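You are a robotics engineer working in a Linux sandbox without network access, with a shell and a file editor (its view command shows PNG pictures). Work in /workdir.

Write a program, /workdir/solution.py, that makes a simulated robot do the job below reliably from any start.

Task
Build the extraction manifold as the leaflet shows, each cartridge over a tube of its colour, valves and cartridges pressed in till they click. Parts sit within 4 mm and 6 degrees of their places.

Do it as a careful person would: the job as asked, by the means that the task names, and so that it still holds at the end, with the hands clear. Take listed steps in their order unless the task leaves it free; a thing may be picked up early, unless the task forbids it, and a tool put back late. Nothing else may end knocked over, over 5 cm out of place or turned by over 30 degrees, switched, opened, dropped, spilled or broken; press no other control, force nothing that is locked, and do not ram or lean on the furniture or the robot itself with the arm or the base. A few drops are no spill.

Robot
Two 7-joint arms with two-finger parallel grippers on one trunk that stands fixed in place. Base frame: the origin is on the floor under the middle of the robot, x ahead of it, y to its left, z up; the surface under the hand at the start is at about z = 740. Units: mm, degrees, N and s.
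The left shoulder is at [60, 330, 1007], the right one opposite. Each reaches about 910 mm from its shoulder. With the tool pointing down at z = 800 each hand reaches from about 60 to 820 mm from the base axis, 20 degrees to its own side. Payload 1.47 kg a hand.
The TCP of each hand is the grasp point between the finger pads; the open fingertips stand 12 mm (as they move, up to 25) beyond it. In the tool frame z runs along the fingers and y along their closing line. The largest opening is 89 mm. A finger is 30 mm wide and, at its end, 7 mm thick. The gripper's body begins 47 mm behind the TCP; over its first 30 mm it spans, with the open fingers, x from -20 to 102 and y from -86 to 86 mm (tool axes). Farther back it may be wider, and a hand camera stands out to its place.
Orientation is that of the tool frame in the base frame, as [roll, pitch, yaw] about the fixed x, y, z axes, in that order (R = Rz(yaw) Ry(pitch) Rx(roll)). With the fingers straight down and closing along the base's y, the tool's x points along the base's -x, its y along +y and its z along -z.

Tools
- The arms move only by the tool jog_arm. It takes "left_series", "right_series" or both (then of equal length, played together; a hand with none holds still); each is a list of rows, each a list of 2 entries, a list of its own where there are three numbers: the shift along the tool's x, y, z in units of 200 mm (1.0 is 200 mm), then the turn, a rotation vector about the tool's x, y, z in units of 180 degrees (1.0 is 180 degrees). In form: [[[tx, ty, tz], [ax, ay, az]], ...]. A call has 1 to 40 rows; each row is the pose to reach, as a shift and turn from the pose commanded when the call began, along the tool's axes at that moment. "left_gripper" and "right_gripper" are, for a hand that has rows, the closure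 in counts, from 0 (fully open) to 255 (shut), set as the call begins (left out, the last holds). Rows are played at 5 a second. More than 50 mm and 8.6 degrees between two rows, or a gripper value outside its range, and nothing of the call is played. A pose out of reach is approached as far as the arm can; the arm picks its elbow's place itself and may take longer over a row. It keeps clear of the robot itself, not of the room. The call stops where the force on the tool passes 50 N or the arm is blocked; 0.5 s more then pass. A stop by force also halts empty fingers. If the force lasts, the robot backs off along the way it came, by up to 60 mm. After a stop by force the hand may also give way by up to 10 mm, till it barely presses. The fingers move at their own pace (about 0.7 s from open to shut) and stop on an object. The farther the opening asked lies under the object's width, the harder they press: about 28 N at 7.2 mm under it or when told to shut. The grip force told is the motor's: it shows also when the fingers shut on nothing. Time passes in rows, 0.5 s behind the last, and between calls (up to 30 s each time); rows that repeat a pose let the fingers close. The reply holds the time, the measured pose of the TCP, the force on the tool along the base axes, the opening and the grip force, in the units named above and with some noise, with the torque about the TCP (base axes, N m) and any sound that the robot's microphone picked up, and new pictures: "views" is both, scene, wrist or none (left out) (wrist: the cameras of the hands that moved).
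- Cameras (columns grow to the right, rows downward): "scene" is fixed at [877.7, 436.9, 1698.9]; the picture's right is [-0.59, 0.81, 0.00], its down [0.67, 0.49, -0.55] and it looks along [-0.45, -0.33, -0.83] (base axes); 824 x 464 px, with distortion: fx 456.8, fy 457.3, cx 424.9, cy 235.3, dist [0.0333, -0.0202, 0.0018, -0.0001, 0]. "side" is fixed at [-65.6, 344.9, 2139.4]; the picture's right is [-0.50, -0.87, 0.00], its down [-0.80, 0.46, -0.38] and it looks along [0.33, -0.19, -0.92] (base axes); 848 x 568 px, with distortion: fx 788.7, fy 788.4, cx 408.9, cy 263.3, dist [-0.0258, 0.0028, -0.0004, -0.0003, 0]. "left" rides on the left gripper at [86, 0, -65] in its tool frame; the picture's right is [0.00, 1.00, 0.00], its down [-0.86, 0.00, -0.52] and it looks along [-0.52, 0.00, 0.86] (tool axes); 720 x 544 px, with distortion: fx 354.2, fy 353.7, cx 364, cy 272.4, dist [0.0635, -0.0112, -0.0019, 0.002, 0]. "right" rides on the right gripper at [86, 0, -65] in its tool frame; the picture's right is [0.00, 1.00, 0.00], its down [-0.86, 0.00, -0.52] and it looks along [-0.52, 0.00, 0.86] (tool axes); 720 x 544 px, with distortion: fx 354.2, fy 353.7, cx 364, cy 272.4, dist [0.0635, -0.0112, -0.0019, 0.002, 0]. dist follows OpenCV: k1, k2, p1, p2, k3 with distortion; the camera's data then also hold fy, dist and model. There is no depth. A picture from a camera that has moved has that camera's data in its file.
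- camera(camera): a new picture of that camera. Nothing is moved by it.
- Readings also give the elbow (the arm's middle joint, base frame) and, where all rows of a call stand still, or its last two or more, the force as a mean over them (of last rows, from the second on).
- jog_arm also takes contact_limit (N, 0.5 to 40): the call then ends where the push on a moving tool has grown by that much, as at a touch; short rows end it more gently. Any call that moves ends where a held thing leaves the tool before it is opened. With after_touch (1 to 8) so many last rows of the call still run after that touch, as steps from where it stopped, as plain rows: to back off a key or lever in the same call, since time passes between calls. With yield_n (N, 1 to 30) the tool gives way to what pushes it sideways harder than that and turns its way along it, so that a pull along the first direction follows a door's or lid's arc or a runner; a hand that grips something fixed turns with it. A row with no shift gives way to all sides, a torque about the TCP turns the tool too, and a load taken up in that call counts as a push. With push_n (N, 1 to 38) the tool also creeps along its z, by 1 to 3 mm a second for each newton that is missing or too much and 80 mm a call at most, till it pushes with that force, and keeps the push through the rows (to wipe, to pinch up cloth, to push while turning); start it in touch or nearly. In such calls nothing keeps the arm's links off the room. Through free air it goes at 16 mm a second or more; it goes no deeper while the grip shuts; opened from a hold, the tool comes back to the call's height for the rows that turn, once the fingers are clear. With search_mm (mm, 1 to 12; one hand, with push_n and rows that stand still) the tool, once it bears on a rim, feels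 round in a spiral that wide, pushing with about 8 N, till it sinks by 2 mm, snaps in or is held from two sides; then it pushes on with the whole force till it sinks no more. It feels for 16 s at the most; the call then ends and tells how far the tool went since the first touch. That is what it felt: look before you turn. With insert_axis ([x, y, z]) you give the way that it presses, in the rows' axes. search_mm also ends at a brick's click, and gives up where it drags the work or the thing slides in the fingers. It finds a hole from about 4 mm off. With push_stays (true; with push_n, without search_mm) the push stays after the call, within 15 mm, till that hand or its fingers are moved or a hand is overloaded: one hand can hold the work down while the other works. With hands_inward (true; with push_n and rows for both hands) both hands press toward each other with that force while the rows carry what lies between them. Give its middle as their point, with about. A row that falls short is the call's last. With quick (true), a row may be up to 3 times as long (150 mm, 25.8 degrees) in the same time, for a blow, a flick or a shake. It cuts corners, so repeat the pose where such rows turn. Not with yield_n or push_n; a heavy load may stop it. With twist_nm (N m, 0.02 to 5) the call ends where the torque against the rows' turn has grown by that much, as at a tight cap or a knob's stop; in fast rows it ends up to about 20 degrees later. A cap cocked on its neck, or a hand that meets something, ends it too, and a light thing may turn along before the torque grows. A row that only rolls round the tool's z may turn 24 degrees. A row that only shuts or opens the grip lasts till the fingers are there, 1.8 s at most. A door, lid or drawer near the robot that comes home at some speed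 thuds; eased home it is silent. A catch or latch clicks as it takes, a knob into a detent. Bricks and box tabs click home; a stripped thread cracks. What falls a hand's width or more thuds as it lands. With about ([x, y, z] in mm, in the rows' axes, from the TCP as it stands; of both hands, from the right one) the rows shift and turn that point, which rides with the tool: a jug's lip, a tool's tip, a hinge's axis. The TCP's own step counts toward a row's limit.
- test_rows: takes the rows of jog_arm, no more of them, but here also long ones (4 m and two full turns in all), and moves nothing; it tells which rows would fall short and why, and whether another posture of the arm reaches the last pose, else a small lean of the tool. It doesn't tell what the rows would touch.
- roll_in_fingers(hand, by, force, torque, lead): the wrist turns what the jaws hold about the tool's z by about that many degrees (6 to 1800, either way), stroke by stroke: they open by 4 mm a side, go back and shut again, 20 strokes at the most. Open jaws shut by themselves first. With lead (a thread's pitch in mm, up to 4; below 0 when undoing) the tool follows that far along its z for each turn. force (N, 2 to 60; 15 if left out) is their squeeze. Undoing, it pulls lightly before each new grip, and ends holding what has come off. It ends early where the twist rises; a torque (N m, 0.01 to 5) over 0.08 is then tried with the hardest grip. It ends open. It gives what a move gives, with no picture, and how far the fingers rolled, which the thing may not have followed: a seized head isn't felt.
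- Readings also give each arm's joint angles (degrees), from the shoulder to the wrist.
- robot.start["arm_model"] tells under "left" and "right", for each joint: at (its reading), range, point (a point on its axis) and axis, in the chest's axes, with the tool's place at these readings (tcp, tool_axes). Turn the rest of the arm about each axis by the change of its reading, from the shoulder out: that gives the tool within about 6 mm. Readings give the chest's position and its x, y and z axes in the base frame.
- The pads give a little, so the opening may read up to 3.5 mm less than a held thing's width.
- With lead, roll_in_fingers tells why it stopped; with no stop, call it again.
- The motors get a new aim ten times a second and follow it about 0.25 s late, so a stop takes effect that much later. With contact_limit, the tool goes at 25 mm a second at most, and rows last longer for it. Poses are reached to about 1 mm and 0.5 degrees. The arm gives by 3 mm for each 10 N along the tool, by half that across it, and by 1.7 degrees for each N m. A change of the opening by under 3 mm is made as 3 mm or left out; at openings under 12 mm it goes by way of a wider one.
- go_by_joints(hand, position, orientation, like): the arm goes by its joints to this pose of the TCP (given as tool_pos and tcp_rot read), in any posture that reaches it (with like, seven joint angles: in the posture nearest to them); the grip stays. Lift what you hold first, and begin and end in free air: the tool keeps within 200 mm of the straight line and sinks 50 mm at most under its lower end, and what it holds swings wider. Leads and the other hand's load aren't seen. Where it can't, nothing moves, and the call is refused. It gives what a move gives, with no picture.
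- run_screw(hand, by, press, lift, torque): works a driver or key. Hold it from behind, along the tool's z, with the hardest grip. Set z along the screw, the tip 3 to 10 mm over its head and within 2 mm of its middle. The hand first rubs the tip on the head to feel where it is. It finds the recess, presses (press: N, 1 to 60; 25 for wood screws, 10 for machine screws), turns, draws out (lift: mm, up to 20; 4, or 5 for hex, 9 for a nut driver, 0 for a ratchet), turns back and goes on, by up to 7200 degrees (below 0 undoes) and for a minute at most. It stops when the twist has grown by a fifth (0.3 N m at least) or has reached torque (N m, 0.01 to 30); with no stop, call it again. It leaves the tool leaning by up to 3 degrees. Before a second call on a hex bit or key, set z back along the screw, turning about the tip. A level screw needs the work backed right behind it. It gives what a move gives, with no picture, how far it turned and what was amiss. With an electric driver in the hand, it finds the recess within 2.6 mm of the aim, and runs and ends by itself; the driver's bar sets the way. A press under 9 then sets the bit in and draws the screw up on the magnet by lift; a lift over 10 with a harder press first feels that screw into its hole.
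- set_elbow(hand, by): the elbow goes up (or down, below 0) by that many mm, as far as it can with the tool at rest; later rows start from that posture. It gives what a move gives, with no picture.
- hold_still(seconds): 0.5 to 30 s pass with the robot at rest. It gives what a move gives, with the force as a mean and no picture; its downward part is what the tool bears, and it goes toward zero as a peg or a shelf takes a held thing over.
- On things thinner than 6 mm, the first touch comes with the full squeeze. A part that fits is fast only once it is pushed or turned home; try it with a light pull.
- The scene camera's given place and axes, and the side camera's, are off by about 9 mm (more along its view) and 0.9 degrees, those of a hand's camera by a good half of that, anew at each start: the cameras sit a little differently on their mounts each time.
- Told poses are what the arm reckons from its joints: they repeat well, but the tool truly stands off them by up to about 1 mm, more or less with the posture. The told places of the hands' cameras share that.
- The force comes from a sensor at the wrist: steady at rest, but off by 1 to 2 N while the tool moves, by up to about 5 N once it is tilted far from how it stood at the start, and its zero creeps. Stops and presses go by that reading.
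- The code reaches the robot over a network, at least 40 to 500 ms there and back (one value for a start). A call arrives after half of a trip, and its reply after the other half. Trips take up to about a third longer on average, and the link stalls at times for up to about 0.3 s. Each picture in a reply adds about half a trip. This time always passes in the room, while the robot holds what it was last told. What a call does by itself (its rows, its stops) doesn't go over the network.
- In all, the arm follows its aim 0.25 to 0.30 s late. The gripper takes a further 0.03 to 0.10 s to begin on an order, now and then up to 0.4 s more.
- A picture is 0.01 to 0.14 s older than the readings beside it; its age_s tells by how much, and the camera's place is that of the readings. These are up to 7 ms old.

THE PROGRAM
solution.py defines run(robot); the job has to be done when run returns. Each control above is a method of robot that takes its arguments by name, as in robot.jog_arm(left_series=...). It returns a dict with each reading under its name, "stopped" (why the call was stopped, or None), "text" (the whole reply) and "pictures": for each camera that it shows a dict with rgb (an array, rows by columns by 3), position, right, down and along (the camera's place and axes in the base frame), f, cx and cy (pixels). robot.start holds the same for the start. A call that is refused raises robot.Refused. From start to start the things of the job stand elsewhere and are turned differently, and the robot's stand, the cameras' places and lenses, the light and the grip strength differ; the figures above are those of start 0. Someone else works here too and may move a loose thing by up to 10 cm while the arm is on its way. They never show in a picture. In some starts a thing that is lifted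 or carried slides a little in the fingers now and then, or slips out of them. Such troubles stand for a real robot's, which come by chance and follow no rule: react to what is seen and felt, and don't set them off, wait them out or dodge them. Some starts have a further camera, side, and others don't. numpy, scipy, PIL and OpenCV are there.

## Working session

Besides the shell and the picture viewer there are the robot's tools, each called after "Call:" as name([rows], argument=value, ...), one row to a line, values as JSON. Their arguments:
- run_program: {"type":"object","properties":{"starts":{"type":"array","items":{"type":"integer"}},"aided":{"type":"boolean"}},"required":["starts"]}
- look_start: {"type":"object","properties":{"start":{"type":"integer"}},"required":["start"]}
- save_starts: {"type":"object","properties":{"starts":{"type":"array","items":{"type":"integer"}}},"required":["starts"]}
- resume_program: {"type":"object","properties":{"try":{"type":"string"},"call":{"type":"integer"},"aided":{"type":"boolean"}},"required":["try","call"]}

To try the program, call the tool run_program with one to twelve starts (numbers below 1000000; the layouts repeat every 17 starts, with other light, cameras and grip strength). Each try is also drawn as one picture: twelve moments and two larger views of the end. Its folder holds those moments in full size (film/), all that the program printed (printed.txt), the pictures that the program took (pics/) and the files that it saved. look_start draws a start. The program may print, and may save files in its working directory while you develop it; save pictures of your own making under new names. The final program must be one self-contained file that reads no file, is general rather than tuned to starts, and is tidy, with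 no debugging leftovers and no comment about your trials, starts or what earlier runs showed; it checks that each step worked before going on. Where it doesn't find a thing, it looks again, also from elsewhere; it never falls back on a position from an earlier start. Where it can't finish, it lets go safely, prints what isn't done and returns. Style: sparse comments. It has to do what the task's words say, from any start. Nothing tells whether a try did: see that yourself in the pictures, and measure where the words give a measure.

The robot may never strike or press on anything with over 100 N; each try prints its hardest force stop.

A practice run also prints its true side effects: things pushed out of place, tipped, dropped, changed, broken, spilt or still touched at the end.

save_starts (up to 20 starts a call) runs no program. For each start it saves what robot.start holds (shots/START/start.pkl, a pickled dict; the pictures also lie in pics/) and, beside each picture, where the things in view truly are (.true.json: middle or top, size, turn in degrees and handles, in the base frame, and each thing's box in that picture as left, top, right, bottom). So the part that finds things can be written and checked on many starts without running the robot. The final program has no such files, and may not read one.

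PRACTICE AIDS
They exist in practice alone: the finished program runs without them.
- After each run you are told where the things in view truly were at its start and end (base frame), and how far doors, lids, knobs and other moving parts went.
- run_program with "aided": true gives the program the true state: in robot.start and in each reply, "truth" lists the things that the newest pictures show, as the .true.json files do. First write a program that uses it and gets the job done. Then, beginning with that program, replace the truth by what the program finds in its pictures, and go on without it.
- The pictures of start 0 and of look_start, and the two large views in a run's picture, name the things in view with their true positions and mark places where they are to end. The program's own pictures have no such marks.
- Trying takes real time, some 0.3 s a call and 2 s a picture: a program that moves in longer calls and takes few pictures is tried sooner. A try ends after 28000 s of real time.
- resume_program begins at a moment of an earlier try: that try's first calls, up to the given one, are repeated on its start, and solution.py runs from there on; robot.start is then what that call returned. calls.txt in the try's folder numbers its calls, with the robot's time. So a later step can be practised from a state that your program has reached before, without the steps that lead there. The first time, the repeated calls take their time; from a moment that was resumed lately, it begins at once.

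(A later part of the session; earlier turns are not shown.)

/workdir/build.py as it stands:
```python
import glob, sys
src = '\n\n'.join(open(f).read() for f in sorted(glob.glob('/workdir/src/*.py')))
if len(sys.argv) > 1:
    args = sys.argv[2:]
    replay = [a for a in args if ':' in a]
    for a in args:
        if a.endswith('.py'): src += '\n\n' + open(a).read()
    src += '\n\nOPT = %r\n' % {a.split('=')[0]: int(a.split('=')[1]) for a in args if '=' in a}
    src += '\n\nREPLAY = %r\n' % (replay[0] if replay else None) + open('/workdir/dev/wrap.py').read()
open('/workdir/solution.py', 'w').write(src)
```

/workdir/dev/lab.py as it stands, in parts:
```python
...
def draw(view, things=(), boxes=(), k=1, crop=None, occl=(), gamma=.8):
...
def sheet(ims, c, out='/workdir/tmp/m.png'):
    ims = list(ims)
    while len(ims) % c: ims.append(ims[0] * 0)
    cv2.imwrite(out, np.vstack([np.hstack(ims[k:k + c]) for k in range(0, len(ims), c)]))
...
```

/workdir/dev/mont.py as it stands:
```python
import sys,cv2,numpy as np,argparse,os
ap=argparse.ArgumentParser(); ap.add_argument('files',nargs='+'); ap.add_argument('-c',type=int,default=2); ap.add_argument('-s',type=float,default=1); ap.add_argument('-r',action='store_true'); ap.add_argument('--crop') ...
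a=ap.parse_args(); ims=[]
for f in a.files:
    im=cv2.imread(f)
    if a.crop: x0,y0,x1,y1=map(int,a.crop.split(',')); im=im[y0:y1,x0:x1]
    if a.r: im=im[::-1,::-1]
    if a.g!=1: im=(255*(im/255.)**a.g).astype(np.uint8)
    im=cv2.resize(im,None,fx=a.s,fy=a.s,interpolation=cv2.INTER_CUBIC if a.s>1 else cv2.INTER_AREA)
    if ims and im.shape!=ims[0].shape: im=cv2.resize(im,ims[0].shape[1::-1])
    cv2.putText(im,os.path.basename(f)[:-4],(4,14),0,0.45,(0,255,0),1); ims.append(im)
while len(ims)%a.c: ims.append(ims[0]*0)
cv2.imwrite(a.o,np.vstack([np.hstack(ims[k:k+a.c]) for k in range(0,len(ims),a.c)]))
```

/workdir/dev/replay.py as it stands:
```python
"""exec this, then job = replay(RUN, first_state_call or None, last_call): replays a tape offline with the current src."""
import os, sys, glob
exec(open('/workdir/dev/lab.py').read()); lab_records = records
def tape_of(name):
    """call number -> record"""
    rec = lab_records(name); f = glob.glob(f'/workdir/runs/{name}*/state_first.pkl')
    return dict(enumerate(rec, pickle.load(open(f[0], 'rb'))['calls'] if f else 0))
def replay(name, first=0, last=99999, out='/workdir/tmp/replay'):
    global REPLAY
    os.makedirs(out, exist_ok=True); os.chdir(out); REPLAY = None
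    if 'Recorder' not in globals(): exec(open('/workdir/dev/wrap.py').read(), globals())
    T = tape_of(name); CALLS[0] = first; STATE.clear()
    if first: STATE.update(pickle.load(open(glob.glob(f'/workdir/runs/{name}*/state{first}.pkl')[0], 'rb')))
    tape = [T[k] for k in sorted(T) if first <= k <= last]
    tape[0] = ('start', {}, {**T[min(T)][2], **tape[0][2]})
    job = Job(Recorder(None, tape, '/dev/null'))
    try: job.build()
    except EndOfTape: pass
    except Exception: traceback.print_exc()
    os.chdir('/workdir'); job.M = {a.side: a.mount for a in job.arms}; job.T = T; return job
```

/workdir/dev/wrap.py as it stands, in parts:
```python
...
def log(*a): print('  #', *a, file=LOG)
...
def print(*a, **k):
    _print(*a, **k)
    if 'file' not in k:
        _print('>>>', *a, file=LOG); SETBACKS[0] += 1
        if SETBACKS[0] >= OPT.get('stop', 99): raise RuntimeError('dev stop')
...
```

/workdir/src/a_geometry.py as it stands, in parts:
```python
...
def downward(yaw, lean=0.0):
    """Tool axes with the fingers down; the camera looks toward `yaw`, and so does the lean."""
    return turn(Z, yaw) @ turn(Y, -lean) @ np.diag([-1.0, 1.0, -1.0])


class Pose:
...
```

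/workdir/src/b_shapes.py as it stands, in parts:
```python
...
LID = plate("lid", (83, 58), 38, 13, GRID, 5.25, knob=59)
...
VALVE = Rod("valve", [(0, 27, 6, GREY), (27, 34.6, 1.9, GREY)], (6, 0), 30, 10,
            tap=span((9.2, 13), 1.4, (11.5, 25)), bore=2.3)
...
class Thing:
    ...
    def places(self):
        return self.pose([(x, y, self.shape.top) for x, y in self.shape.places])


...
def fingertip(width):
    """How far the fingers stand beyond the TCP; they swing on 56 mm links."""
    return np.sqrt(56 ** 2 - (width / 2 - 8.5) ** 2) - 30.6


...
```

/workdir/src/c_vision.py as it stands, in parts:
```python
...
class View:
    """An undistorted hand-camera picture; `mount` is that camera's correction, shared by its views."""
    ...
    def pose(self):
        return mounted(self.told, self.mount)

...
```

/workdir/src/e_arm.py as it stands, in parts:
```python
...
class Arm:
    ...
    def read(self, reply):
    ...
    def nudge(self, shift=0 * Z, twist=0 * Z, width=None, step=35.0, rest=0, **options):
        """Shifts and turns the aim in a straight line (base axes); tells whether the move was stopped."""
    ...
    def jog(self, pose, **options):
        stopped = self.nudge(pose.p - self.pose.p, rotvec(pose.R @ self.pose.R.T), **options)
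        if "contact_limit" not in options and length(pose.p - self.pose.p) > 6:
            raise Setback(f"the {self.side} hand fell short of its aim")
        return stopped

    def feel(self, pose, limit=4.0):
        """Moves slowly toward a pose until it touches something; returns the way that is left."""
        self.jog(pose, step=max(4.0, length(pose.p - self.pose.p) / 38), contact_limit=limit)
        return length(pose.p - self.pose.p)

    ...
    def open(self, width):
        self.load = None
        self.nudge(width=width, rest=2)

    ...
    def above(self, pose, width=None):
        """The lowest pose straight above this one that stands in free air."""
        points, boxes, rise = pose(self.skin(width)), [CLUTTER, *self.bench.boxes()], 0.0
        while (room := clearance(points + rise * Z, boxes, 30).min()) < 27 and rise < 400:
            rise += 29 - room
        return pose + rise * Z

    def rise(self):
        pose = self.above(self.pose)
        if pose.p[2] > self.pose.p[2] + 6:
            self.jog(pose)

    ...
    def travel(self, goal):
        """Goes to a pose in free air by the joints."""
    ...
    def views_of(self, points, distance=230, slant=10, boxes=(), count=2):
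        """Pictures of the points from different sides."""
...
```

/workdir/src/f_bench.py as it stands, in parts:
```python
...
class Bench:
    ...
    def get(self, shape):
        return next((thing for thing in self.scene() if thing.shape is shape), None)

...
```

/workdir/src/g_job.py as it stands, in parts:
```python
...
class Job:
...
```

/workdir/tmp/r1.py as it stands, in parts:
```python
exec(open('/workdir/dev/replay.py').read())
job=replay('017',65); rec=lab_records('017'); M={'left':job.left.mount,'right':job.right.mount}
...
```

```bash
cd /workdir; cut -c1-250 runs/023_start0/log.txt | sed -n '20,105p'
```

```text
  # find_again lid [534.5 270.7 857.7] yaw -168.3 TRUE err [ 0.5 -0.3 -0.3] yaw 12.0 tilt 0 sup 0.87/571 moved [ 0.8  0.4 -0.2]
  # survey valve stand[335, -90]0.97 stand[555, -90]0.92 stand[445, -90]0.89 leaflet[705, 236]0.76 blue cartridge[379, 124]0.93 valve[502, 165]0.91 yellow cartridge[294, -51]0.91 valve[253, -109]0.91 blue cartridge[629, 15]0.90 valve[454, -278]0.89 r
  # grasp_for valve right final True open 32 yaw -180 lean 0 room 10.0
210 fetch>inspect_rod>views_of>travel r [ 398.4 -277.8  927.8] F [-0.5  0.4 -0.1] w 88.4  
211 fetch>inspect_rod>views_of>look r [ 398.7 -277.6  927.5] F [-0.3  0.5 -0.3] w 88.4 PIC 
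212 fetch>inspect_rod>views_of>travel r [ 521.7 -258.7  911.4] F [-0.1  0.6  0.1] w 88.4  
213 fetch>inspect_rod>views_of>look r [ 521.5 -258.7  911.5] F [-0.4  0.5  0. ] w 88.4 PIC 
  # find_again stand [444.5 -89.7 737.2] yaw 90.1 sup 0.88/185 moved [-0.3  0.2 -0.7]
  # inspect_rod valve [ 437.7 -269.8  748.7] ax [-0.94, 0.33, 0.0] x [0.24, 0.67, 0.71] TRUE err [-0.3  0.2  0.7] yaw -109.0 tilt 90 sup 0.86/195
  # grasp_for valve right final True open 32 yaw -180 lean 0 room 10.0
214 put_rod>fetch>pick>travel r [ 425.9 -265.8  909.4] F [-0.2  0.5  0. ] w 88.4  
215 put_rod>fetch>pick>jog r [ 425.7 -266.1  875.9] F [-0.2  0.5 -0.1] w 32.0  
216 fetch>pick>feel>jog r [ 426.4 -265.8  766.9] F [-0.3  0.3  0. ] w 32.0  
217 put_rod>fetch>pick>grip r [ 426.4 -265.8  767. ] F [-0.2  0.2  0. ] w 11.6  
218 fetch>pick>rise>jog r [ 425.8 -265.6  910.7] F [-0.2  0.2 -0.1] w 11.6  
219 put_rod>fetch>hand_over>travel r [400.1 -62.7 962.8] F [-0.1  0.2  0.1] w 11.6  
220 put_rod>fetch>hand_over>travel l [ 402.7   12.2 1007.8] F [ 0.3  1.1 -1.8] w 88.8  
221 put_rod>fetch>hand_over>look l [ 402.7   12.3 1007.7] F [ 0.3  1.2 -1.8] w 88.8 PIC 
222 put_rod>fetch>hand_over>travel l [ 403.3   12.5 1007.9] F [ 0.5  1.1 -2. ] w 88.8  
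223 put_rod>fetch>hand_over>look l [ 403.4   12.4 1008.1] F [ 0.5  1.1 -2.2] w 88.8 PIC 
  # measure_offered valve [400.8 -41.6 961. ] ax [0.04, -0.58, -0.81] x [-0.31, -0.78, 0.54] TRUE err [ 0.8  3.4 -1. ] yaw -4.0 tilt 45 sup 0.35/158 shift [ 4.2  1.8 -2. ] roll 18 tilt [-9.1 -2.7]
224 put_rod>fetch>hand_over>travel l [ 398.6    7.  1022.7] F [ 0.2  1.2 -1.6] w 88.8  
225 put_rod>fetch>hand_over>jog l [ 398.7   -7.  1003.6] F [ 0.4  1.1 -1.6] w 36.0  
226 fetch>hand_over>feel>jog l [401.2 -20.2 985.1] F [ 0.1  1.  -1.8] w 36.0  
227 put_rod>fetch>hand_over>grip l [400.7 -20.  985.5] F [-1.5  1.4 -1.8] w 11.6  
228 put_rod>fetch>hand_over>open r [400.4 -62.9 963. ] F [-0.2  0.1 -0.1] w 35.2  
229 build>put_rod>fetch>hand_over r [ 400.1 -112.9 1012.6] F [ 0.2 -0.1 -0.2] w 35.2  
230 build>put_rod>fetch>hand_over l [ 399.1    3.7 1017.4] F [ 0.4  0.8 -1.5] w 11.6  
231 fetch>hand_over>park>travel r [ 330.1 -539.8 1089.9] F [-0.2  0.5  0. ] w 35.2  
232 build>put_rod>gauge>travel l [354.6 270.1 933.3] F [0.7 0.  0.3] w 11.6  
233 build>put_rod>gauge>jog l [354.4 269.4 814.3] F [ 0.8 -0.1  0. ] w 11.6  
234 put_rod>gauge>feel>jog l [354.7 269.8 791.8] F [0.7 0.2 1.1] w 11.6  touch
235 build>put_rod>gauge l [354.4 270.  817. ] F [0.6 0.3 0.1] w 11.6  
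236 build>put_rod>gauge>look l [354.4 270.  817.1] F [0.6 0.2 0.1] w 11.6 PIC 
  # measure_held valve [352.8 274.7 782.7] ax [-0.05, 0.15, -0.99] x [-0.4, 0.9, 0.16] TRUE err [ 0.8 -1.3 -1.3] yaw -157.0 tilt 11 sup 0.67/85 tipshift [ 4.2 -0.4  0. ] roll -12.2 tilt [ 9.  -1.2]
237 aim>travel>rise>jog l [354.  270.9 935.9] F [0.5 0.1 0.3] w 11.6  
238 build>put_rod>aim>travel l [583.6 260.6 946.7] F [0.7 0.1 0.1] w 11.6  
239 build>put_rod>aim>look l [583.3 260.4 947. ] F [0.6 0.3 0. ] w 11.6 PIC 
  # find_again lid [534.6 270.9 858.3] yaw -168.3 TRUE err [ 0.6 -0.1  0.3] yaw 12.0 tilt 0 sup 0.97/119 moved [0.2 0.2 0.6]
240 build>put_rod>press>jog l [584.3 260.7 924.1] F [ 0.7  0.4 -0.2] w 11.6  
241 put_rod>press>feel>jog l [584.  260.4 915.9] F [ 0.5  0.3 -0.5] w 11.6  touch
242 build>put_rod>press>bear l [583.  260.9 916.1] F [ 2.  -0.3  2.2] w 11.6  
243 build>put_rod>press>bear l [583.1 261.3 915.7] F [ 1.  -0.5  3.6] w 11.2  
244 build>put_rod>press>bear l [583.2 260.7 915.2] F [ 1.3 -0.4  5.7] w 11.2  
245 build>put_rod>press>bear l [583.2 260.7 915. ] F [ 0.5 -0.1  8. ] w 11.2  
246 build>put_rod>press>bear l [583.3 260.5 914.7] F [ 1.4 -0.3 10.2] w 11.2  
247 build>put_rod>press>bear l [583.3 260.8 914.3] F [ 0.7 -0.1 11.9] w 11.2  
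248 build>put_rod>press>bear l [583.  261.2 913.6] F [ 1.3 -0.7 13.2] w 11.2  
249 build>put_rod>press>bear l [582.8 261.3 913.5] F [ 0.9  0.5 14.7] w 11.2  
250 build>put_rod>press>bear l [582.8 261.3 913.1] F [-0.1  0.7 17.2] w 11.2  
251 build>put_rod>press>bear l [582.8 261.1 912.8] F [ 0.2  1.4 18.3] w 11.2  
252 build>put_rod>press>bear l [583.7 261.1 912.3] F [-0.9  1.3 21. ] w 11.2  
253 build>put_rod>press>bear l [582.9 260.6 908.3] F [ 3.   0.3 16.2] w 11.2   heard: snap
254 build>put_rod>press>bear l [583.6 260.4 908.1] F [-1.1  1.5 12.6] w 11.2  
255 build>put_rod>press>bear l [584.5 260.3 908.1] F [-3.2  1.1  9.3] w 11.2  
256 build>put_rod>press>bear l [584.3 260.5 908.1] F [-1.4  0.3  4.6] w 11.2  
257 build>put_rod>press>bear l [584.  260.5 908.1] F [-2.8  0.6  4.7] w 11.2  
  # press True goal [583.9 260.7 910.5]
258 build>put_rod>let_go>open l [583.9 260.6 908.1] F [ 0.7  0.3 -0.1] w 18.5  
259 put_rod>let_go>rise>jog l [584.2 260.6 923.3] F [ 0.3  0.5 -0.4] w 18.5  
  # put_rod ====================valve [583.8 260.1 875.8] ax [-0.0, 0.0, -1.0] x [-0.2, 0.98, 0.0] TRUE err [-0.2 -0.9  0.8] yaw -178.0 tilt 2 sup 0.00/0.0
  # state 259
  # grasp_for valve right final True open 32 yaw -180 lean 0 room 5.8
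260 park>travel>rise>jog l [584.3 260.8 947.8] F [ 0.4  0.9 -0.3] w 18.5  
261 inspect_rod>views_of>park>travel l [ 329.9  540.2 1090.2] F [ 0.9 -0.2  0.3] w 18.5  
262 fetch>inspect_rod>views_of>travel r [468.  120.8 926.4] F [-0.1 -0.1  0.3] w 35.2  
263 fetch>inspect_rod>views_of>look r [467.9 120.7 926.7] F [-0.1  0.1  0. ] w 88.0 PIC 
264 fetch>inspect_rod>views_of>travel r [557.8  93.9 910.8] F [-0.2  0.3 -0.1] w 88.0  
265 fetch>inspect_rod>views_of>look r [557.3  94.1 910.6] F [-0.3  0.4 -0.1] w 88.0 PIC 
  # inspect_rod valve [491.9 150.1 748.6] ax [-0.41, -0.91, 0.01] x [-0.64, 0.29, 0.71] TRUE err [-0.1  0.1  0.6] yaw -24.0 tilt 90 sup 0.91/192
  # grasp_for valve right final True open 32 yaw -180 lean 0 room 6.1
266 put_rod>fetch>pick>travel r [487.8 138.9 909. ] F [ 0.   0.1 -0.1] w 88.0  
267 put_rod>fetch>pick>jog r [486.6 138.8 876. ] F [-0.3  0.1 -0.2] w 32.0  
268 fetch>pick>feel>jog r [486.9 138.7 766.6] F [-0.2  0.1  0.1] w 32.0  
269 put_rod>fetch>pick>grip r [486.8 138.7 766.7] F [-0.3  0.2 -0.1] w 11.6  
270 fetch>pick>rise>jog r [486.6 138.2 910.7] F [-0.3  0.1 -0.5] w 11.6  
271 put_rod>fetch>hand_over>travel r [399.8 -63.  962.8] F [0.  0.2 0.1] w 11.6  
272 put_rod>fetch>hand_over>travel l [ 402.7   11.9 1008.1] F [ 0.1  1.4 -2.2] w 18.5  
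273 put_rod>fetch>hand_over>look l [ 402.8   11.9 1008.4] F [ 0.4  1.3 -1.9] w 88.0 PIC 
274 put_rod>fetch>hand_over>travel l [ 402.7   11.9 1008.4] F [ 0.2  1.3 -1.8] w 88.0  
275 put_rod>fetch>hand_over>look l [ 402.7   11.9 1008.1] F [ 0.3  1.4 -1.8] w 88.0 PIC 
  # measure_offered valve [400.8 -42.1 962.2] ax [0.04, -0.63, -0.78] x [-0.19, -0.77, 0.61] TRUE err [-0.2  2.9  0.2] yaw 5.0 tilt 46 sup 0.37/161 shift [ 4.1  1.8 -2.2] roll 11 tilt [-6.3 -2.4]
276 put_rod>fetch>hand_over>travel l [ 398.1    9.4 1021.2] F [ 0.5  1.2 -2.1] w 88.0  
277 put_rod>fetch>hand_over>jog l [ 399.6   -4.8 1002.1] F [ 0.8  1.1 -1.7] w 35.6  
278 fetch>hand_over>feel>jog l [400.2 -19.  986. ] F [ 0.4  1.4 -1.5] w 35.6  
279 put_rod>fetch>hand_over>grip l [400.  -18.7 985.7] F [ 0.3  1.1 -1.8] w 12.0  
```

```bash
cd /workdir; grep -E "^  #|snap|gauge>feel|press>feel" runs/023_start0/log.txt | cut -c1-250 | sed -n '18,80p'; cat > tmp/a.py <<'E'
exec(open('/workdir/dev/replay.py').read())
got=[]
mo,mh=measure_offered,measure_held
def measure_offered(rod,views,boxes,axes):
    r=mo(rod,views,boxes,axes); 
    for v in views: got.append(draw(v,[r],k=4,crop=(r.pose(15*Z),400),occl=boxes,gamma=.7))
    return r
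def measure_held(rod,view,axes):
    r=mh(rod,view,axes); got.append(draw(view,[r],k=4,crop=(r.pose(15*Z),400),gamma=.7)); return r
View.name=''
job=replay('023',191)
sheet(got,3)
E
python3 tmp/a.py 2>&1 | tail -3
```

```text
  # inspect_rod valve [491.9 150.1 748.6] ax [-0.41, -0.91, 0.01] x [-0.64, 0.29, 0.71] TRUE err [-0.1  0.1  0.6] yaw -24.0 tilt 90 sup 0.91/192
  # grasp_for valve right final True open 32 yaw -180 lean 0 room 6.1
  # measure_offered valve [400.8 -42.1 962.2] ax [0.04, -0.63, -0.78] x [-0.19, -0.77, 0.61] TRUE err [-0.2  2.9  0.2] yaw 5.0 tilt 46 sup 0.37/161 shift [ 4.1  1.8 -2.2] roll 11 tilt [-6.3 -2.4]
286 put_rod>gauge>feel>jog l [355.8 269.9 792.6] F [ 0.2 -0.4  0.5] w 12.0  touch
  # measure_held valve [353.7 273.5 782.2] ax [-0.04, 0.12, -0.99] x [-0.5, 0.85, 0.13] TRUE err [ 0.7 -1.5 -0.8] yaw -150.0 tilt 8 sup 0.67/96 tipshift [ 2.9 -0.2 -0. ] roll -18.8 tilt [ 7.6 -0.7]
  # find_again lid [534.3 270.9 858.4] yaw -168.4 TRUE err [ 0.3 -0.1  0.4] yaw 12.0 tilt 0 sup 0.97/108 moved [-0.4  0.1  0.1]
293 put_rod>press>feel>jog l [539.3 251.8 915.7] F [ 0.8  0.4 -0.9] w 12.0  touch
299 build>put_rod>press>bear l [537.7 251.2 910.7] F [1.8 0.5 8.5] w 12.0   heard: snap
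  # press True goal [539.  251.3 911.3]
  # put_rod ====================valve [538.4 250.9 875.9] ax [-0.0, 0.0, -1.0] x [-0.2, 0.98, 0.0] TRUE err [-0.6 -1.1 -0.1] yaw -172.0 tilt 2 sup 0.00/0.0
  # state 304
  # grasp_for valve right final True open 33 yaw -180 lean 0 room 7.7
  # inspect_rod valve [340.  155.9 748.3] ax [0.38, -0.92, 0.01] x [-0.66, -0.27, 0.7] TRUE err [-0.  -0.1  0.3] yaw 22.0 tilt 90 sup 0.87/203
  # grasp_for valve right final True open 32 yaw -180 lean 0 room 8.3
  # measure_offered valve [400.1 -41.6 962.3] ax [0.04, -0.64, -0.77] x [-0.23, -0.75, 0.62] TRUE err [0.1 1.4 1.3] yaw -11.0 tilt 46 sup 0.53/163 shift [ 2.9  1.5 -2.7] roll 14 tilt [-5.1 -2.2]
330 put_rod>gauge>feel>jog l [355.5 269.4 792.1] F [0.9 0.  1.1] w 11.2  touch
  # measure_held valve [354.7 272.9 782.5] ax [-0.01, 0.08, -1.0] x [-0.17, 0.98, 0.08] TRUE err [ 0.7 -1.1 -0.5] yaw -170.0 tilt 7 sup 0.68/78 tipshift [0.9 0.3 0. ] roll 2.0 tilt [4.8 0.3]
  # find_again lid [534.3 271.2 858.5] yaw -168.4 TRUE err [0.3 0.2 0.5] yaw 12.0 tilt 0 sup 0.98/99 moved [-0.   0.2  0.1]
337 put_rod>press>feel>jog l [493.7 240.8 915.4] F [ 1.1 -0.1 -0.9] w 11.2  touch
347 build>put_rod>press>bear l [492.9 241.4 909. ] F [ 2.7 -1.2 15. ] w 11.2   heard: snap
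  # press True goal [493.5 241.4 910.9]
  # put_rod ====================valve [493.4 241.8 876. ] ax [-0.0, -0.0, -1.0] x [-0.2, 0.98, -0.0] TRUE err [ 0.4 -0.2  1. ] yaw -168.0 tilt 2 sup 0.00/0.0
  # state 352
```

View /workdir/tmp/m.png

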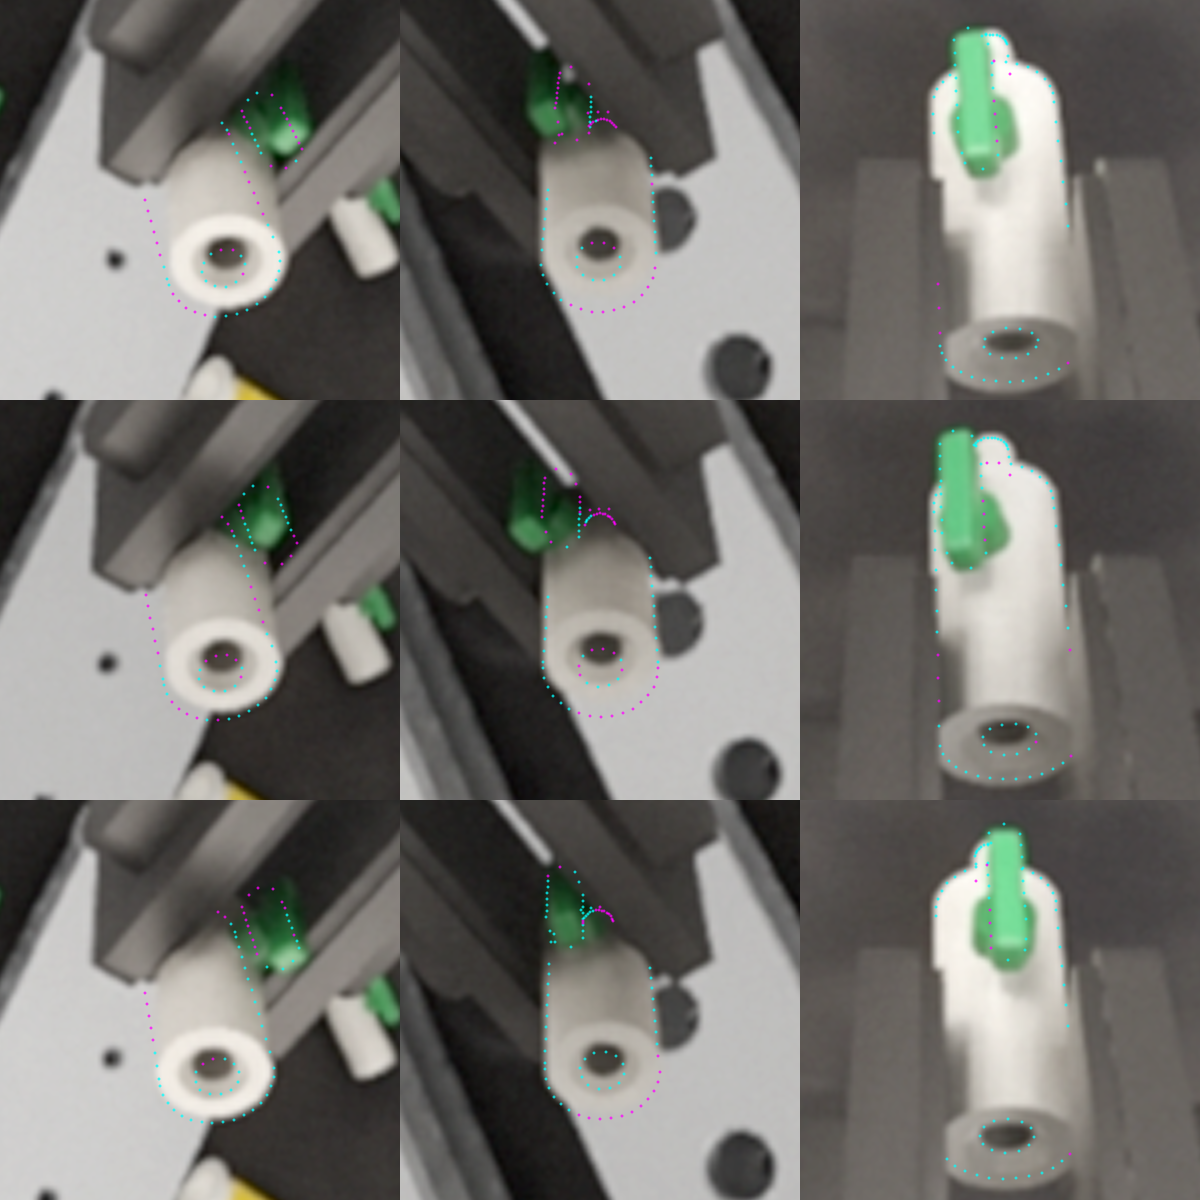

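```bash
cd /workdir; cat > tmp/a.py <<'E'
exec(open('/workdir/dev/replay.py').read())
T=tape_of('023')
for k in sorted(T):
    r=T[k][2]
    if isinstance(r,str): continue
    if 232<=k<=259 or 284<=k<=304 or 334<=k<=352:
        tr=[t for t in r.get('truth',[]) if 'valve' in t['name'] and t['centre'][2]>770]
        print(k,np.array(r['left_tool_pos']),np.array(r['left_tcp_rot']),np.array(r['left_ft_force']),np.array(r['left_wrist_torque']),[(t['centre'],t['yaw'],t['tilt']) for t in tr][-3:])
E
python3 tmp/a.py | cut -c1-250
```

```text
232 [354.6 270.1 933.3] [179.8  -0.2 101.6] [0.7 0.  0.3] [0.   0.08 0.01] [([352.0, 276.0, 899.0], -157.0, 10)]
233 [354.4 269.4 814.3] [179.8  -0.3 101.5] [ 0.8 -0.1  0. ] [0.01 0.11 0.  ] [([352.0, 275.0, 780.0], -157.0, 10)]
234 [354.7 269.8 791.8] [179.8  -0.2 101.5] [0.7 0.2 1.1] [-0.03  0.14  0.  ] []
235 [354.4 270.  817. ] [179.7  -0.2 101.5] [0.6 0.3 0.1] [-0.05  0.07  0.  ] [([352.0, 276.0, 783.0], -157.0, 11)]
236 [354.4 270.  817.1] [179.8  -0.2 101.5] [0.6 0.2 0.1] [-0.04  0.08 -0.01] [([352.0, 276.0, 784.0], -157.0, 11)]
237 [354.  270.9 935.9] [179.8  -0.2 101.5] [0.5 0.1 0.3] [-0.02  0.05  0.  ] [([352.0, 277.0, 902.0], -157.0, 11)]
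238 [583.6 260.6 946.7] [178.8   8.9  89.4] [0.7 0.1 0.1] [-0.01  0.09 -0.01] [([583.0, 262.0, 912.0], -169.0, 2)]
239 [583.3 260.4 947. ] [178.8   8.9  89.4] [0.6 0.3 0. ] [-0.04  0.08 -0.02] [([583.0, 262.0, 913.0], -169.0, 2)]
240 [584.3 260.7 924.1] [178.8   8.9  89.4] [ 0.7  0.4 -0.2] [-0.06  0.09 -0.02] [([584.0, 262.0, 890.0], -169.0, 2)]
241 [584.  260.4 915.9] [178.8   8.9  89.4] [ 0.5  0.3 -0.5] [-0.1   0.03 -0.01] [([584.0, 261.0, 881.0], -175.0, 2)]
242 [583.  260.9 916.1] [178.6   9.   89.4] [ 2.  -0.3  2.2] [-0.1   0.01 -0.01] [([583.0, 261.0, 882.0], -175.0, 2)]
243 [583.1 261.3 915.7] [178.7   9.4  89.4] [ 1.  -0.5  3.6] [-0.08  0.05 -0.01] [([583.0, 261.0, 881.0], -176.0, 2)]
244 [583.2 260.7 915.2] [178.6   9.2  89.5] [ 1.3 -0.4  5.7] [-0.1   0.04 -0.02] [([583.0, 261.0, 881.0], -176.0, 2)]
245 [583.2 260.7 915. ] [178.6   9.2  89.5] [ 0.5 -0.1  8. ] [-0.09  0.11 -0.02] [([583.0, 261.0, 881.0], -176.0, 2)]
246 [583.3 260.5 914.7] [178.9   8.9  89.5] [ 1.4 -0.3 10.2] [-0.17  0.05 -0.01] [([583.0, 261.0, 880.0], -176.0, 2)]
247 [583.3 260.8 914.3] [178.9   8.9  89.5] [ 0.7 -0.1 11.9] [-0.17  0.08 -0.01] [([583.0, 261.0, 880.0], -176.0, 2)]
248 [583.  261.2 913.6] [178.8   9.   89.5] [ 1.3 -0.7 13.2] [-0.2   0.09 -0.02] [([583.0, 261.0, 879.0], -176.0, 3)]
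249 [582.8 261.3 913.5] [178.6   9.   89.6] [ 0.9  0.5 14.7] [-0.11  0.08 -0.02] [([583.0, 261.0, 879.0], -176.0, 3)]
250 [582.8 261.3 913.1] [178.5   9.1  89.5] [-0.1  0.7 17.2] [-0.12  0.13 -0.02] [([583.0, 261.0, 879.0], -176.0, 3)]
251 [582.8 261.1 912.8] [178.4   9.   89.6] [ 0.2  1.4 18.3] [-0.12  0.11 -0.01] [([583.0, 261.0, 878.0], -176.0, 3)]
252 [583.7 261.1 912.3] [178.9   8.9  89.4] [-0.9  1.3 21. ] [-0.11  0.07 -0.01] [([584.0, 261.0, 878.0], -177.0, 2)]
253 [582.9 260.6 908.3] [178.8   8.9  89.4] [ 3.   0.3 16.2] [-0.08 -0.02  0.  ] [([583.0, 261.0, 875.0], -178.0, 2)]
254 [583.6 260.4 908.1] [179.6   8.8  89.5] [-1.1  1.5 12.6] [-0.04  0.21 -0.03] [([584.0, 261.0, 875.0], -178.0, 2)]
255 [584.5 260.3 908.1] [179.5   8.8  89.5] [-3.2  1.1  9.3] [-0.02  0.28 -0.03] [([584.0, 261.0, 875.0], -178.0, 2)]
256 [584.3 260.5 908.1] [179.3   9.1  89.5] [-1.4  0.3  4.6] [ 0.03  0.16 -0.02] [([584.0, 261.0, 875.0], -178.0, 2)]
257 [584.  260.5 908.1] [178.8   9.1  89.4] [-2.8  0.6  4.7] [ 0.02  0.26 -0.03] [([584.0, 261.0, 875.0], -178.0, 2)]
258 [583.9 260.6 908.1] [178.9   9.1  89.4] [ 0.7  0.3 -0.1] [-0.05  0.09 -0.02] [([584.0, 261.0, 875.0], -178.0, 2)]
259 [584.2 260.6 923.3] [178.7   9.1  89.4] [ 0.3  0.5 -0.4] [-0.09  0.05 -0.01] [([584.0, 261.0, 875.0], -178.0, 2)]
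284 [354.8 270.1 934.2] [-179.7    0.   101.8] [ 0.6 -0.1  0.7] [0.01 0.08 0.  ] [([353.0, 275.0, 899.0], -150.0, 7), ([584.0, 261.0, 875.0], -178.0, 2)]
285 [354.8 269.6 814.9] [-179.9    0.5  101.8] [0.5 0.2 0.4] [-0.03  0.07 -0.01] [([353.0, 274.0, 780.0], -150.0, 7), ([584.0, 261.0, 875.0], -178.0, 2)]
286 [355.8 269.9 792.6] [-179.7    0.1  101.8] [ 0.2 -0.4  0.5] [0.06 0.02 0.  ] [([584.0, 261.0, 875.0], -178.0, 2)]
287 [355.5 269.7 817.7] [-179.7    0.1  101.8] [0.4 0.  0.8] [-0.01  0.05  0.  ] [([353.0, 275.0, 783.0], -150.0, 8), ([584.0, 261.0, 875.0], -178.0, 2)]
288 [355.7 269.7 817.4] [-179.7    0.1  101.8] [ 0.3 -0.1  0.6] [0.01 0.03 0.  ] [([353.0, 275.0, 783.0], -150.0, 8), ([584.0, 261.0, 875.0], -178.0, 2)]
289 [355.5 270.2 938.1] [-179.8    0.1  101.8] [ 0.6 -0.1  0.8] [0.   0.07 0.  ] [([353.0, 275.0, 903.0], -150.0, 8), ([584.0, 261.0, 875.0], -178.0, 2)]
290 [539.5 251.1 964.4] [179.3   7.5  83. ] [0.7 0.1 0.2] [-0.02  0.1  -0.02] [([539.0, 252.0, 929.0], -169.0, 1), ([584.0, 261.0, 875.0], -178.0, 2)]
291 [539.4 251.2 964.5] [179.4   7.5  83.1] [ 0.7  0.1 -0.1] [-0.02  0.09 -0.01] [([539.0, 252.0, 929.0], -169.0, 1), ([584.0, 261.0, 875.0], -178.0, 2)]
292 [538.6 251.3 925.2] [179.2   7.8  83. ] [ 0.9 -0.3  0.5] [ 0.04  0.12 -0.02] [([538.0, 252.0, 890.0], -169.0, 1), ([584.0, 261.0, 875.0], -178.0, 2)]
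293 [539.3 251.8 915.7] [179.2   7.8  83. ] [ 0.8  0.4 -0.9] [-0.05  0.04  0.  ] [([539.0, 252.0, 880.0], -171.0, 3), ([584.0, 261.0, 875.0], -178.0, 2)]
294 [539.1 251.3 916.1] [179.4   7.4  82.6] [1.9 0.6 2.4] [ 0.01  0.06 -0.01] [([538.0, 252.0, 881.0], -172.0, 2), ([584.0, 261.0, 875.0], -178.0, 2)]
295 [537.8 251.4 915.7] [178.8   7.4  83. ] [ 2.  -0.4  4.7] [ 0.01 -0.03  0.  ] [([537.0, 252.0, 880.0], -171.0, 3), ([583.0, 260.0, 875.0], -178.0, 2)]
296 [538.1 251.4 915.3] [179.1   7.5  82.9] [ 0.7 -0.2  7.5] [-0.08  0.11 -0.02] [([537.0, 252.0, 880.0], -172.0, 3), ([583.0, 260.0, 875.0], -178.0, 2)]
297 [537.9 251.8 914. ] [179.2   7.9  83. ] [0.9 0.5 8.3] [-0.06  0.06 -0.01] [([537.0, 252.0, 879.0], -172.0, 3), ([583.0, 260.0, 875.0], -178.0, 2)]
298 [538.2 251.8 913.5] [179.2   7.9  83. ] [-0.2  0.7 11.1] [-0.06  0.14 -0.01] [([537.0, 252.0, 878.0], -172.0, 3), ([583.0, 260.0, 875.0], -178.0, 2)]
299 [537.7 251.2 910.7] [179.    7.6  83. ] [1.8 0.5 8.5] [-0.02  0.    0.  ] [([537.0, 251.0, 876.0], -172.0, 3), ([583.0, 260.0, 875.0], -178.0, 1)]
300 [538.5 251.2 910.5] [179.8   7.7  82.6] [-1.2 -0.1  6.1] [-0.04  0.14 -0.01] [([538.0, 251.0, 876.0], -172.0, 3), ([583.0, 260.0, 875.0], -178.0, 1)]
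301 [539.4 251.2 910.8] [179.5   7.4  83. ] [-1.5  0.6  4.9] [-0.03  0.16 -0.02] [([538.0, 251.0, 876.0], -172.0, 2), ([584.0, 260.0, 875.0], -178.0, 1)]
302 [539.4 251.2 910.8] [179.5   7.4  83. ] [-0.9 -0.1  3.1] [-0.06  0.13 -0.01] [([539.0, 251.0, 876.0], -172.0, 2), ([584.0, 260.0, 875.0], -178.0, 1)]
303 [540.  251.6 909.5] [179.5   7.4  83. ] [ 0.1 -0.4 -0.3] [-0.03  0.09  0.  ] [([539.0, 252.0, 876.0], -172.0, 2), ([584.0, 261.0, 875.0], -178.0, 1)]
304 [540.8 251.9 945.1] [179.4   7.4  83. ] [ 0.3 -0.1  0.6] [0.02 0.01 0.  ] [([539.0, 252.0, 876.0], -172.0, 2), ([584.0, 261.0, 875.0], -178.0, 1)]
334 [492.6 240.5 947.8] [-179.6    4.9  103.7] [ 0.2 -0.1  0.3] [0.02 0.03 0.  ] [([492.0, 242.0, 913.0], -168.0, 2), ([539.0, 252.0, 876.0], -172.0, 2), ([584.0, 261.0, 875.0], -178.0, 1)]
335 [493.6 241.5 947.7] [-179.6    4.9  103.7] [ 0.5 -0.2  0.5] [ 0.03  0.07 -0.01] [([493.0, 243.0, 913.0], -168.0, 2), ([539.0, 252.0, 876.0], -172.0, 2), ([584.0, 261.0, 875.0], -178.0, 1)]
336 [493.1 240.7 925.3] [-179.6    4.9  103.7] [0.8 0.1 0.1] [-0.01  0.11 -0.02] [([492.0, 242.0, 891.0], -168.0, 2), ([539.0, 252.0, 876.0], -172.0, 2), ([584.0, 261.0, 875.0], -178.0, 1)]
337 [493.7 240.8 915.4] [180.    4.7 103.7] [ 1.1 -0.1 -0.9] [-0.01  0.09 -0.02] [([493.0, 242.0, 881.0], -168.0, 1), ([538.0, 251.0, 876.0], -172.0, 2), ([584.0, 260.0, 875.0], -178.0, 1)]
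338 [493.3 241.3 915.5] [-179.7    5.2  103.1] [ 1.7 -2.3  0.2] [-0.15  0.02 -0.01] [([493.0, 242.0, 881.0], -168.0, 1), ([538.0, 251.0, 876.0], -172.0, 2), ([583.0, 260.0, 875.0], -178.0, 1)]
339 [492.9 241.1 915.4] [-179.9    4.6  103.6] [ 2.3 -1.9  3.7] [-0.13  0.05 -0.01] [([493.0, 242.0, 881.0], -168.0, 2), ([538.0, 251.0, 876.0], -172.0, 2), ([583.0, 260.0, 875.0], -178.0, 1)]
340 [492.9 241.1 915.4] [-179.9    4.6  103.6] [ 1.7 -1.9  5.4] [-0.11  0.08 -0.01] [([493.0, 242.0, 881.0], -168.0, 2), ([538.0, 251.0, 876.0], -172.0, 2), ([583.0, 260.0, 875.0], -178.0, 1)]
341 [492.9 241.6 915.3] [-179.8    5.2  103.6] [ 0.  -1.1  8.9] [-0.05  0.16 -0.02] [([493.0, 242.0, 880.0], -168.0, 2), ([538.0, 251.0, 876.0], -172.0, 2), ([583.0, 260.0, 875.0], -178.0, 1)]
342 [493.  241.5 915. ] [-179.6    5.   103.6] [ 1.9 -1.7 11.1] [-0.15  0.11 -0.02] [([493.0, 242.0, 880.0], -168.0, 2), ([538.0, 251.0, 876.0], -172.0, 2), ([583.0, 260.0, 875.0], -178.0, 1)]
343 [493.  241.5 914.6] [-179.7    5.   103.6] [ 2.3 -0.6 12.2] [-0.13  0.09 -0.01] [([493.0, 242.0, 880.0], -168.0, 2), ([538.0, 251.0, 876.0], -172.0, 2), ([583.0, 260.0, 875.0], -178.0, 1)]
344 [492.6 241.  913.5] [179.8   4.6 103.6] [ 0.8 -1.  13.7] [-0.11  0.1  -0.01] [([492.0, 242.0, 879.0], -168.0, 2), ([538.0, 251.0, 876.0], -172.0, 2), ([583.0, 260.0, 875.0], -178.0, 1)]
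345 [492.7 241.5 913.3] [180.    5.1 103.6] [ 1.  -1.2 16.3] [-0.08  0.12 -0.02] [([492.0, 242.0, 879.0], -168.0, 2), ([538.0, 251.0, 876.0], -172.0, 2), ([583.0, 260.0, 875.0], -178.0, 1)]
346 [492.9 241.4 913. ] [-179.6    4.8  103.7] [ 1.4 -0.9 18.1] [-0.07  0.05 -0.01] [([493.0, 242.0, 878.0], -168.0, 2), ([538.0, 251.0, 876.0], -172.0, 2), ([583.0, 260.0, 875.0], -178.0, 1)]
347 [492.9 241.4 909. ] [-179.6    4.7  103.7] [ 2.7 -1.2 15. ] [-0.07  0.03  0.  ] [([492.0, 242.0, 875.0], -168.0, 2), ([538.0, 251.0, 876.0], -172.0, 2), ([583.0, 260.0, 875.0], -178.0, 1)]
348 [493.2 241.4 909. ] [-179.3    4.5  103.7] [ 0.3 -0.6 10.5] [ 0.01  0.08 -0.01] [([493.0, 242.0, 875.0], -168.0, 2), ([538.0, 251.0, 876.0], -172.0, 2), ([583.0, 260.0, 875.0], -178.0, 1)]
349 [494.1 241.3 909.1] [-179.1    4.5  103.7] [-1.9 -0.5  7.4] [ 0.07  0.18 -0.02] [([493.0, 242.0, 875.0], -167.0, 2), ([539.0, 251.0, 876.0], -172.0, 2), ([584.0, 260.0, 875.0], -178.0, 1)]
350 [493.9 241.3 909.1] [-179.4    4.6  103.5] [0.3 0.6 3.4] [ 0.    0.1  -0.03] [([493.0, 242.0, 875.0], -168.0, 2), ([539.0, 251.0, 876.0], -172.0, 2), ([584.0, 260.0, 875.0], -178.0, 1)]
351 [493.  240.8 907.2] [-179.4    4.6  103.5] [0.6 0.3 0.4] [-0.04  0.08 -0.01] [([493.0, 242.0, 875.0], -168.0, 2), ([539.0, 251.0, 876.0], -172.0, 1), ([584.0, 260.0, 875.0], -178.0, 1)]
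352 [493.3 241.5 932.8] [-179.4    4.6  103.5] [0.9 0.1 0.3] [-0.01  0.11 -0.02] [([493.0, 242.0, 875.0], -168.0, 2), ([539.0, 251.0, 876.0], -172.0, 1), ([584.0, 260.0, 875.0], -178.0, 1)]
```

```bash
cd /workdir; cat > dev/p_twist.py <<'E'
def run(robot):
    job = Job(robot); arm, bench = job.left, job.bench
    def tr(): log([(t['centre'], t['yaw'], t['tilt']) for t in TRUTH['now'] if 'valve' in t['name'] and t['centre'][2] > 800], arm.reply['left_wrist_torque'], arm.reply['left_tcp_rot'])
    arm.open(30)
    lid = bench.get(LID)
    pts = lid.places() + 20 * Z
    views = arm.views_of(pts, 200, 20, count=3); tr()
    v = [t for t in bench.built if t.shape is VALVE][0]
    pose = Pose(v.pose.p + (fingertip(12) - 10) * Z, downward(v.pose.yaw + 180 - 10))
    arm.travel(arm.above(pose, 26)); arm.jog(pose + 15 * Z, width=26, rest=3); arm.feel(pose, 4); tr()
    arm.nudge(width=0, rest=4, views='wrist'); tr()
    for k in range(3):
        arm.nudge(twist=5 * Z, rest=1); tr()
    arm.nudge(views='wrist')
    arm.open(24); tr()
    arm.nudge(width=0, rest=4); tr()
    arm.nudge(twist=-5 * Z, rest=1); tr()
    for k in range(2):
        arm.nudge(1.5 * X, rest=1); tr()
    arm.open(24); tr()
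    arm.rise(); tr()
E
python3 build.py dev dev/p_twist.py 023_start0::352
```

```text
(no output)
```

Call:
resume_program(try="023_start0", call=352, aided=true)

```text
start 0: the program ran to its end; ended at 860 s after 23 calls; force stops 0; side effects: none; picture: runs/024_start0/film.png
truly, at the start (base frame, mm): manifold tank middle [531.0, 285.0, 796.0], turned -168.0 degrees; collection rack middle [472.0, 479.0, 788.0], turned -167.0 degrees; manifold lid middle [319.0, 297.0, 770.0], turned 115.0 degrees; red collection tube middle [555.0, -110.0, 787.0], turned 90.0 degrees; yellow collection tube middle [555.0, 10.0, 787.0], turned 90.0 degrees; blue collection tube middle [555.0, -190.0, 787.0], turned 90.0 degrees; red collection tube middle [555.0, -30.0, 787.0], turned 90.0 degrees; yellow collection tube middle [555.0, -150.0, 787.0], turned 90.0 degrees; blue collection tube middle [555.0, -70.0, 787.0], turned 90.0 degrees; slip valve middle [502.0, -168.0, 748.0], turned -95.0 degrees; slip valve middle [340.0, 156.0, 748.0], turned 22.0 degrees; slip valve middle [389.0, -88.0, 748.0], turned 0.0 degrees; slip valve middle [266.0, -121.0, 748.0], turned 54.0 degrees; slip valve middle [492.0, 150.0, 748.0], turned -24.0 degrees; slip valve middle [438.0, -270.0, 748.0], turned -109.0 degrees; red sorbent cartridge middle [581.0, 137.0, 749.0], turned -25.0 degrees
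truly, at the end (base frame, mm): manifold tank middle [531.0, 285.0, 796.0], turned -168.0 degrees; collection rack middle [534.0, 270.0, 799.0], turned 12.0 degrees; manifold lid middle [535.0, 271.0, 858.0], turned 12.0 degrees; slip valve middle [502.0, -168.0, 748.0], turned -95.0 degrees; slip valve middle [494.0, 242.0, 875.0], turned -168.0 degrees; slip valve middle [389.0, -88.0, 748.0], turned 0.0 degrees; slip valve middle [266.0, -121.0, 748.0], turned 54.0 degrees; slip valve middle [539.0, 251.0, 876.0], turned -172.0 degrees; slip valve middle [584.0, 260.0, 875.0], turned -168.0 degrees; red sorbent cartridge middle [581.0, 137.0, 749.0], turned -25.0 degrees; yellow sorbent cartridge middle [256.0, -48.0, 749.0], turned 175.0 degrees; blue sorbent cartridge middle [643.0, 50.0, 749.0], turned 68.0 degrees; red sorbent cartridge middle [760.0, -122.0, 749.0], turned 98.0 degrees; yellow sorbent cartridge middle [476.0, 63.0, 749.0], turned -144.0 degrees; blue sorbent cartridge middle [409.0, 147.0, 749.0], turned 37.0 degrees; leaflet middle [781.0, 236.0, 873.0], turned -90.0 degrees
calls 375 real 45 cpu 1
```

```bash
cd /workdir; cut -c1-250 runs/024_start0/log.txt; python3 dev/mont.py runs/024_start0/pics/*_left.png -c 3 -s 0.9
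```

```text
353 open l [493.4 241.3 932.7] F [0.9 0.  0.3] w 30.4  
354 views_of>travel>rise>jog l [493.  241.4 945.3] F [ 0.9 -0.1  0. ] w 30.4  
355 views_of>travel l [531.  271.  993.6] F [ 0.7  0.4 -0.1] w 30.4  
356 views_of>look l [530.8 271.1 993.4] F [ 0.6  0.5 -0.2] w 88.0 PIC 
357 views_of>travel l [534.8 275.  993.6] F [0.9 0.5 0.1] w 88.0  
358 views_of>look l [534.8 274.9 993.5] F [1.  0.5 0.1] w 88.0 PIC 
359 views_of>travel l [533.8 266.6 993. ] F [ 0.5 -0.4  0.9] w 88.0  
360 views_of>look l [533.8 266.8 993.1] F [ 0.5 -0.4  0.9] w 88.0 PIC 
  # [([493.0, 242.0, 875.0], -168.0, 2), ([539.0, 251.0, 876.0], -172.0, 1), ([584.0, 260.0, 875.0], -178.0, 1)] [0.02, 0.06, 0.02] [-179.9, -11.4, 82.9]
361 travel l [584.  256.9 946.7] F [ 0.7 -0.2  0.1] w 88.0  
362 jog l [584.2 256.5 923.7] F [0.6 0.1 0.3] w 26.0  
363 feel>jog l [584.6 257.3 908. ] F [ 0.8 -0.3  0.4] w 26.0  
  # [([493.0, 242.0, 875.0], -168.0, 2), ([539.0, 251.0, 876.0], -172.0, 1), ([584.0, 260.0, 875.0], -178.0, 1)] [0.04, 0.11, 0.0] [-179.8, 0.0, 91.5]
364  l [584.8 257.2 908.3] F [ 1.2 -0.5  0.4] w 11.2 PIC 
  # [([493.0, 242.0, 875.0], -168.0, 2), ([539.0, 251.0, 876.0], -172.0, 1), ([584.0, 260.0, 875.0], -178.0, 1)] [0.08, 0.06, -0.01] [-179.9, 0.0, 91.5]
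365  l [584.8 257.2 908.2] F [0.7 0.2 0.6] w 11.2  
  # [([493.0, 242.0, 875.0], -168.0, 2), ([539.0, 251.0, 876.0], -172.0, 1), ([584.0, 260.0, 875.0], -173.0, 1)] [-0.06, 0.1, -0.01] [-179.9, 0.0, 96.4]
366  l [584.7 257.2 908.2] F [0.8 0.5 0.7] w 11.2  
  # [([493.0, 242.0, 875.0], -168.0, 2), ([539.0, 251.0, 876.0], -172.0, 1), ([584.0, 260.0, 875.0], -168.0, 1)] [-0.02, 0.13, -0.01] [-179.8, 0.0, 101.6]
367  l [584.6 257.2 908.2] F [0.5 0.1 0.7] w 11.2  
  # [([493.0, 242.0, 875.0], -168.0, 2), ([539.0, 251.0, 876.0], -172.0, 1), ([583.0, 260.0, 875.0], -163.0, 1)] [0.03, 0.11, 0.01] [-179.8, 0.0, 106.5]
368  l [584.6 257.2 908.2] F [0.4 0.1 0.7] w 11.2 PIC 
369 open l [584.6 257.3 908.3] F [ 1.  -0.3  0.5] w 24.4  
  # [([493.0, 242.0, 875.0], -168.0, 2), ([539.0, 251.0, 876.0], -172.0, 1), ([583.0, 260.0, 875.0], -163.0, 1)] [0.03, 0.15, 0.0] [180.0, 0.5, 106.5]
370  l [584.6 257.3 908.2] F [ 1.4 -0.2  0.5] w 11.2  
  # [([493.0, 242.0, 875.0], -168.0, 2), ([539.0, 251.0, 876.0], -172.0, 1), ([583.0, 260.0, 875.0], -163.0, 1)] [0.05, 0.15, 0.0] [180.0, 0.5, 106.5]
371  l [584.6 257.4 908.2] F [0.8 0.6 0.1] w 11.2  
  # [([493.0, 242.0, 875.0], -168.0, 2), ([538.0, 251.0, 876.0], -172.0, 1), ([584.0, 260.0, 875.0], -168.0, 1)] [-0.04, 0.15, 0.0] [180.0, 0.4, 101.6]
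372  l [585.1 257.4 908.4] F [-1.8  0.6  1.4] w 11.2  
  # [([494.0, 242.0, 875.0], -168.0, 2), ([539.0, 251.0, 876.0], -172.0, 1), ([584.0, 260.0, 875.0], -168.0, 2)] [0.01, 0.24, 0.0] [-179.8, 0.3, 101.6]
373  l [585.5 257.2 908.4] F [-4.8 -0.1  2.8] w 11.2  
  # [([494.0, 242.0, 875.0], -168.0, 2), ([539.0, 251.0, 876.0], -172.0, 1), ([584.0, 260.0, 875.0], -168.0, 2)] [0.01, 0.33, -0.01] [-179.5, 0.0, 101.5]
374 open l [585.4 257.1 908.4] F [ 0.6 -0.2  0.7] w 24.4  
  # [([494.0, 242.0, 875.0], -168.0, 1), ([539.0, 251.0, 876.0], -172.0, 1), ([584.0, 260.0, 875.0], -168.0, 2)] [0.02, 0.07, -0.01] [-179.4, -0.1, 101.4]
375 rise>jog l [587.2 257.6 946.4] F [ 0.6 -0.1  0.1] w 24.4  
  # [([494.0, 242.0, 875.0], -168.0, 1), ([539.0, 251.0, 876.0], -172.0, 1), ([584.0, 260.0, 875.0], -168.0, 2)] [0.02, 0.09, -0.01] [179.9, 0.2, 101.5]
```

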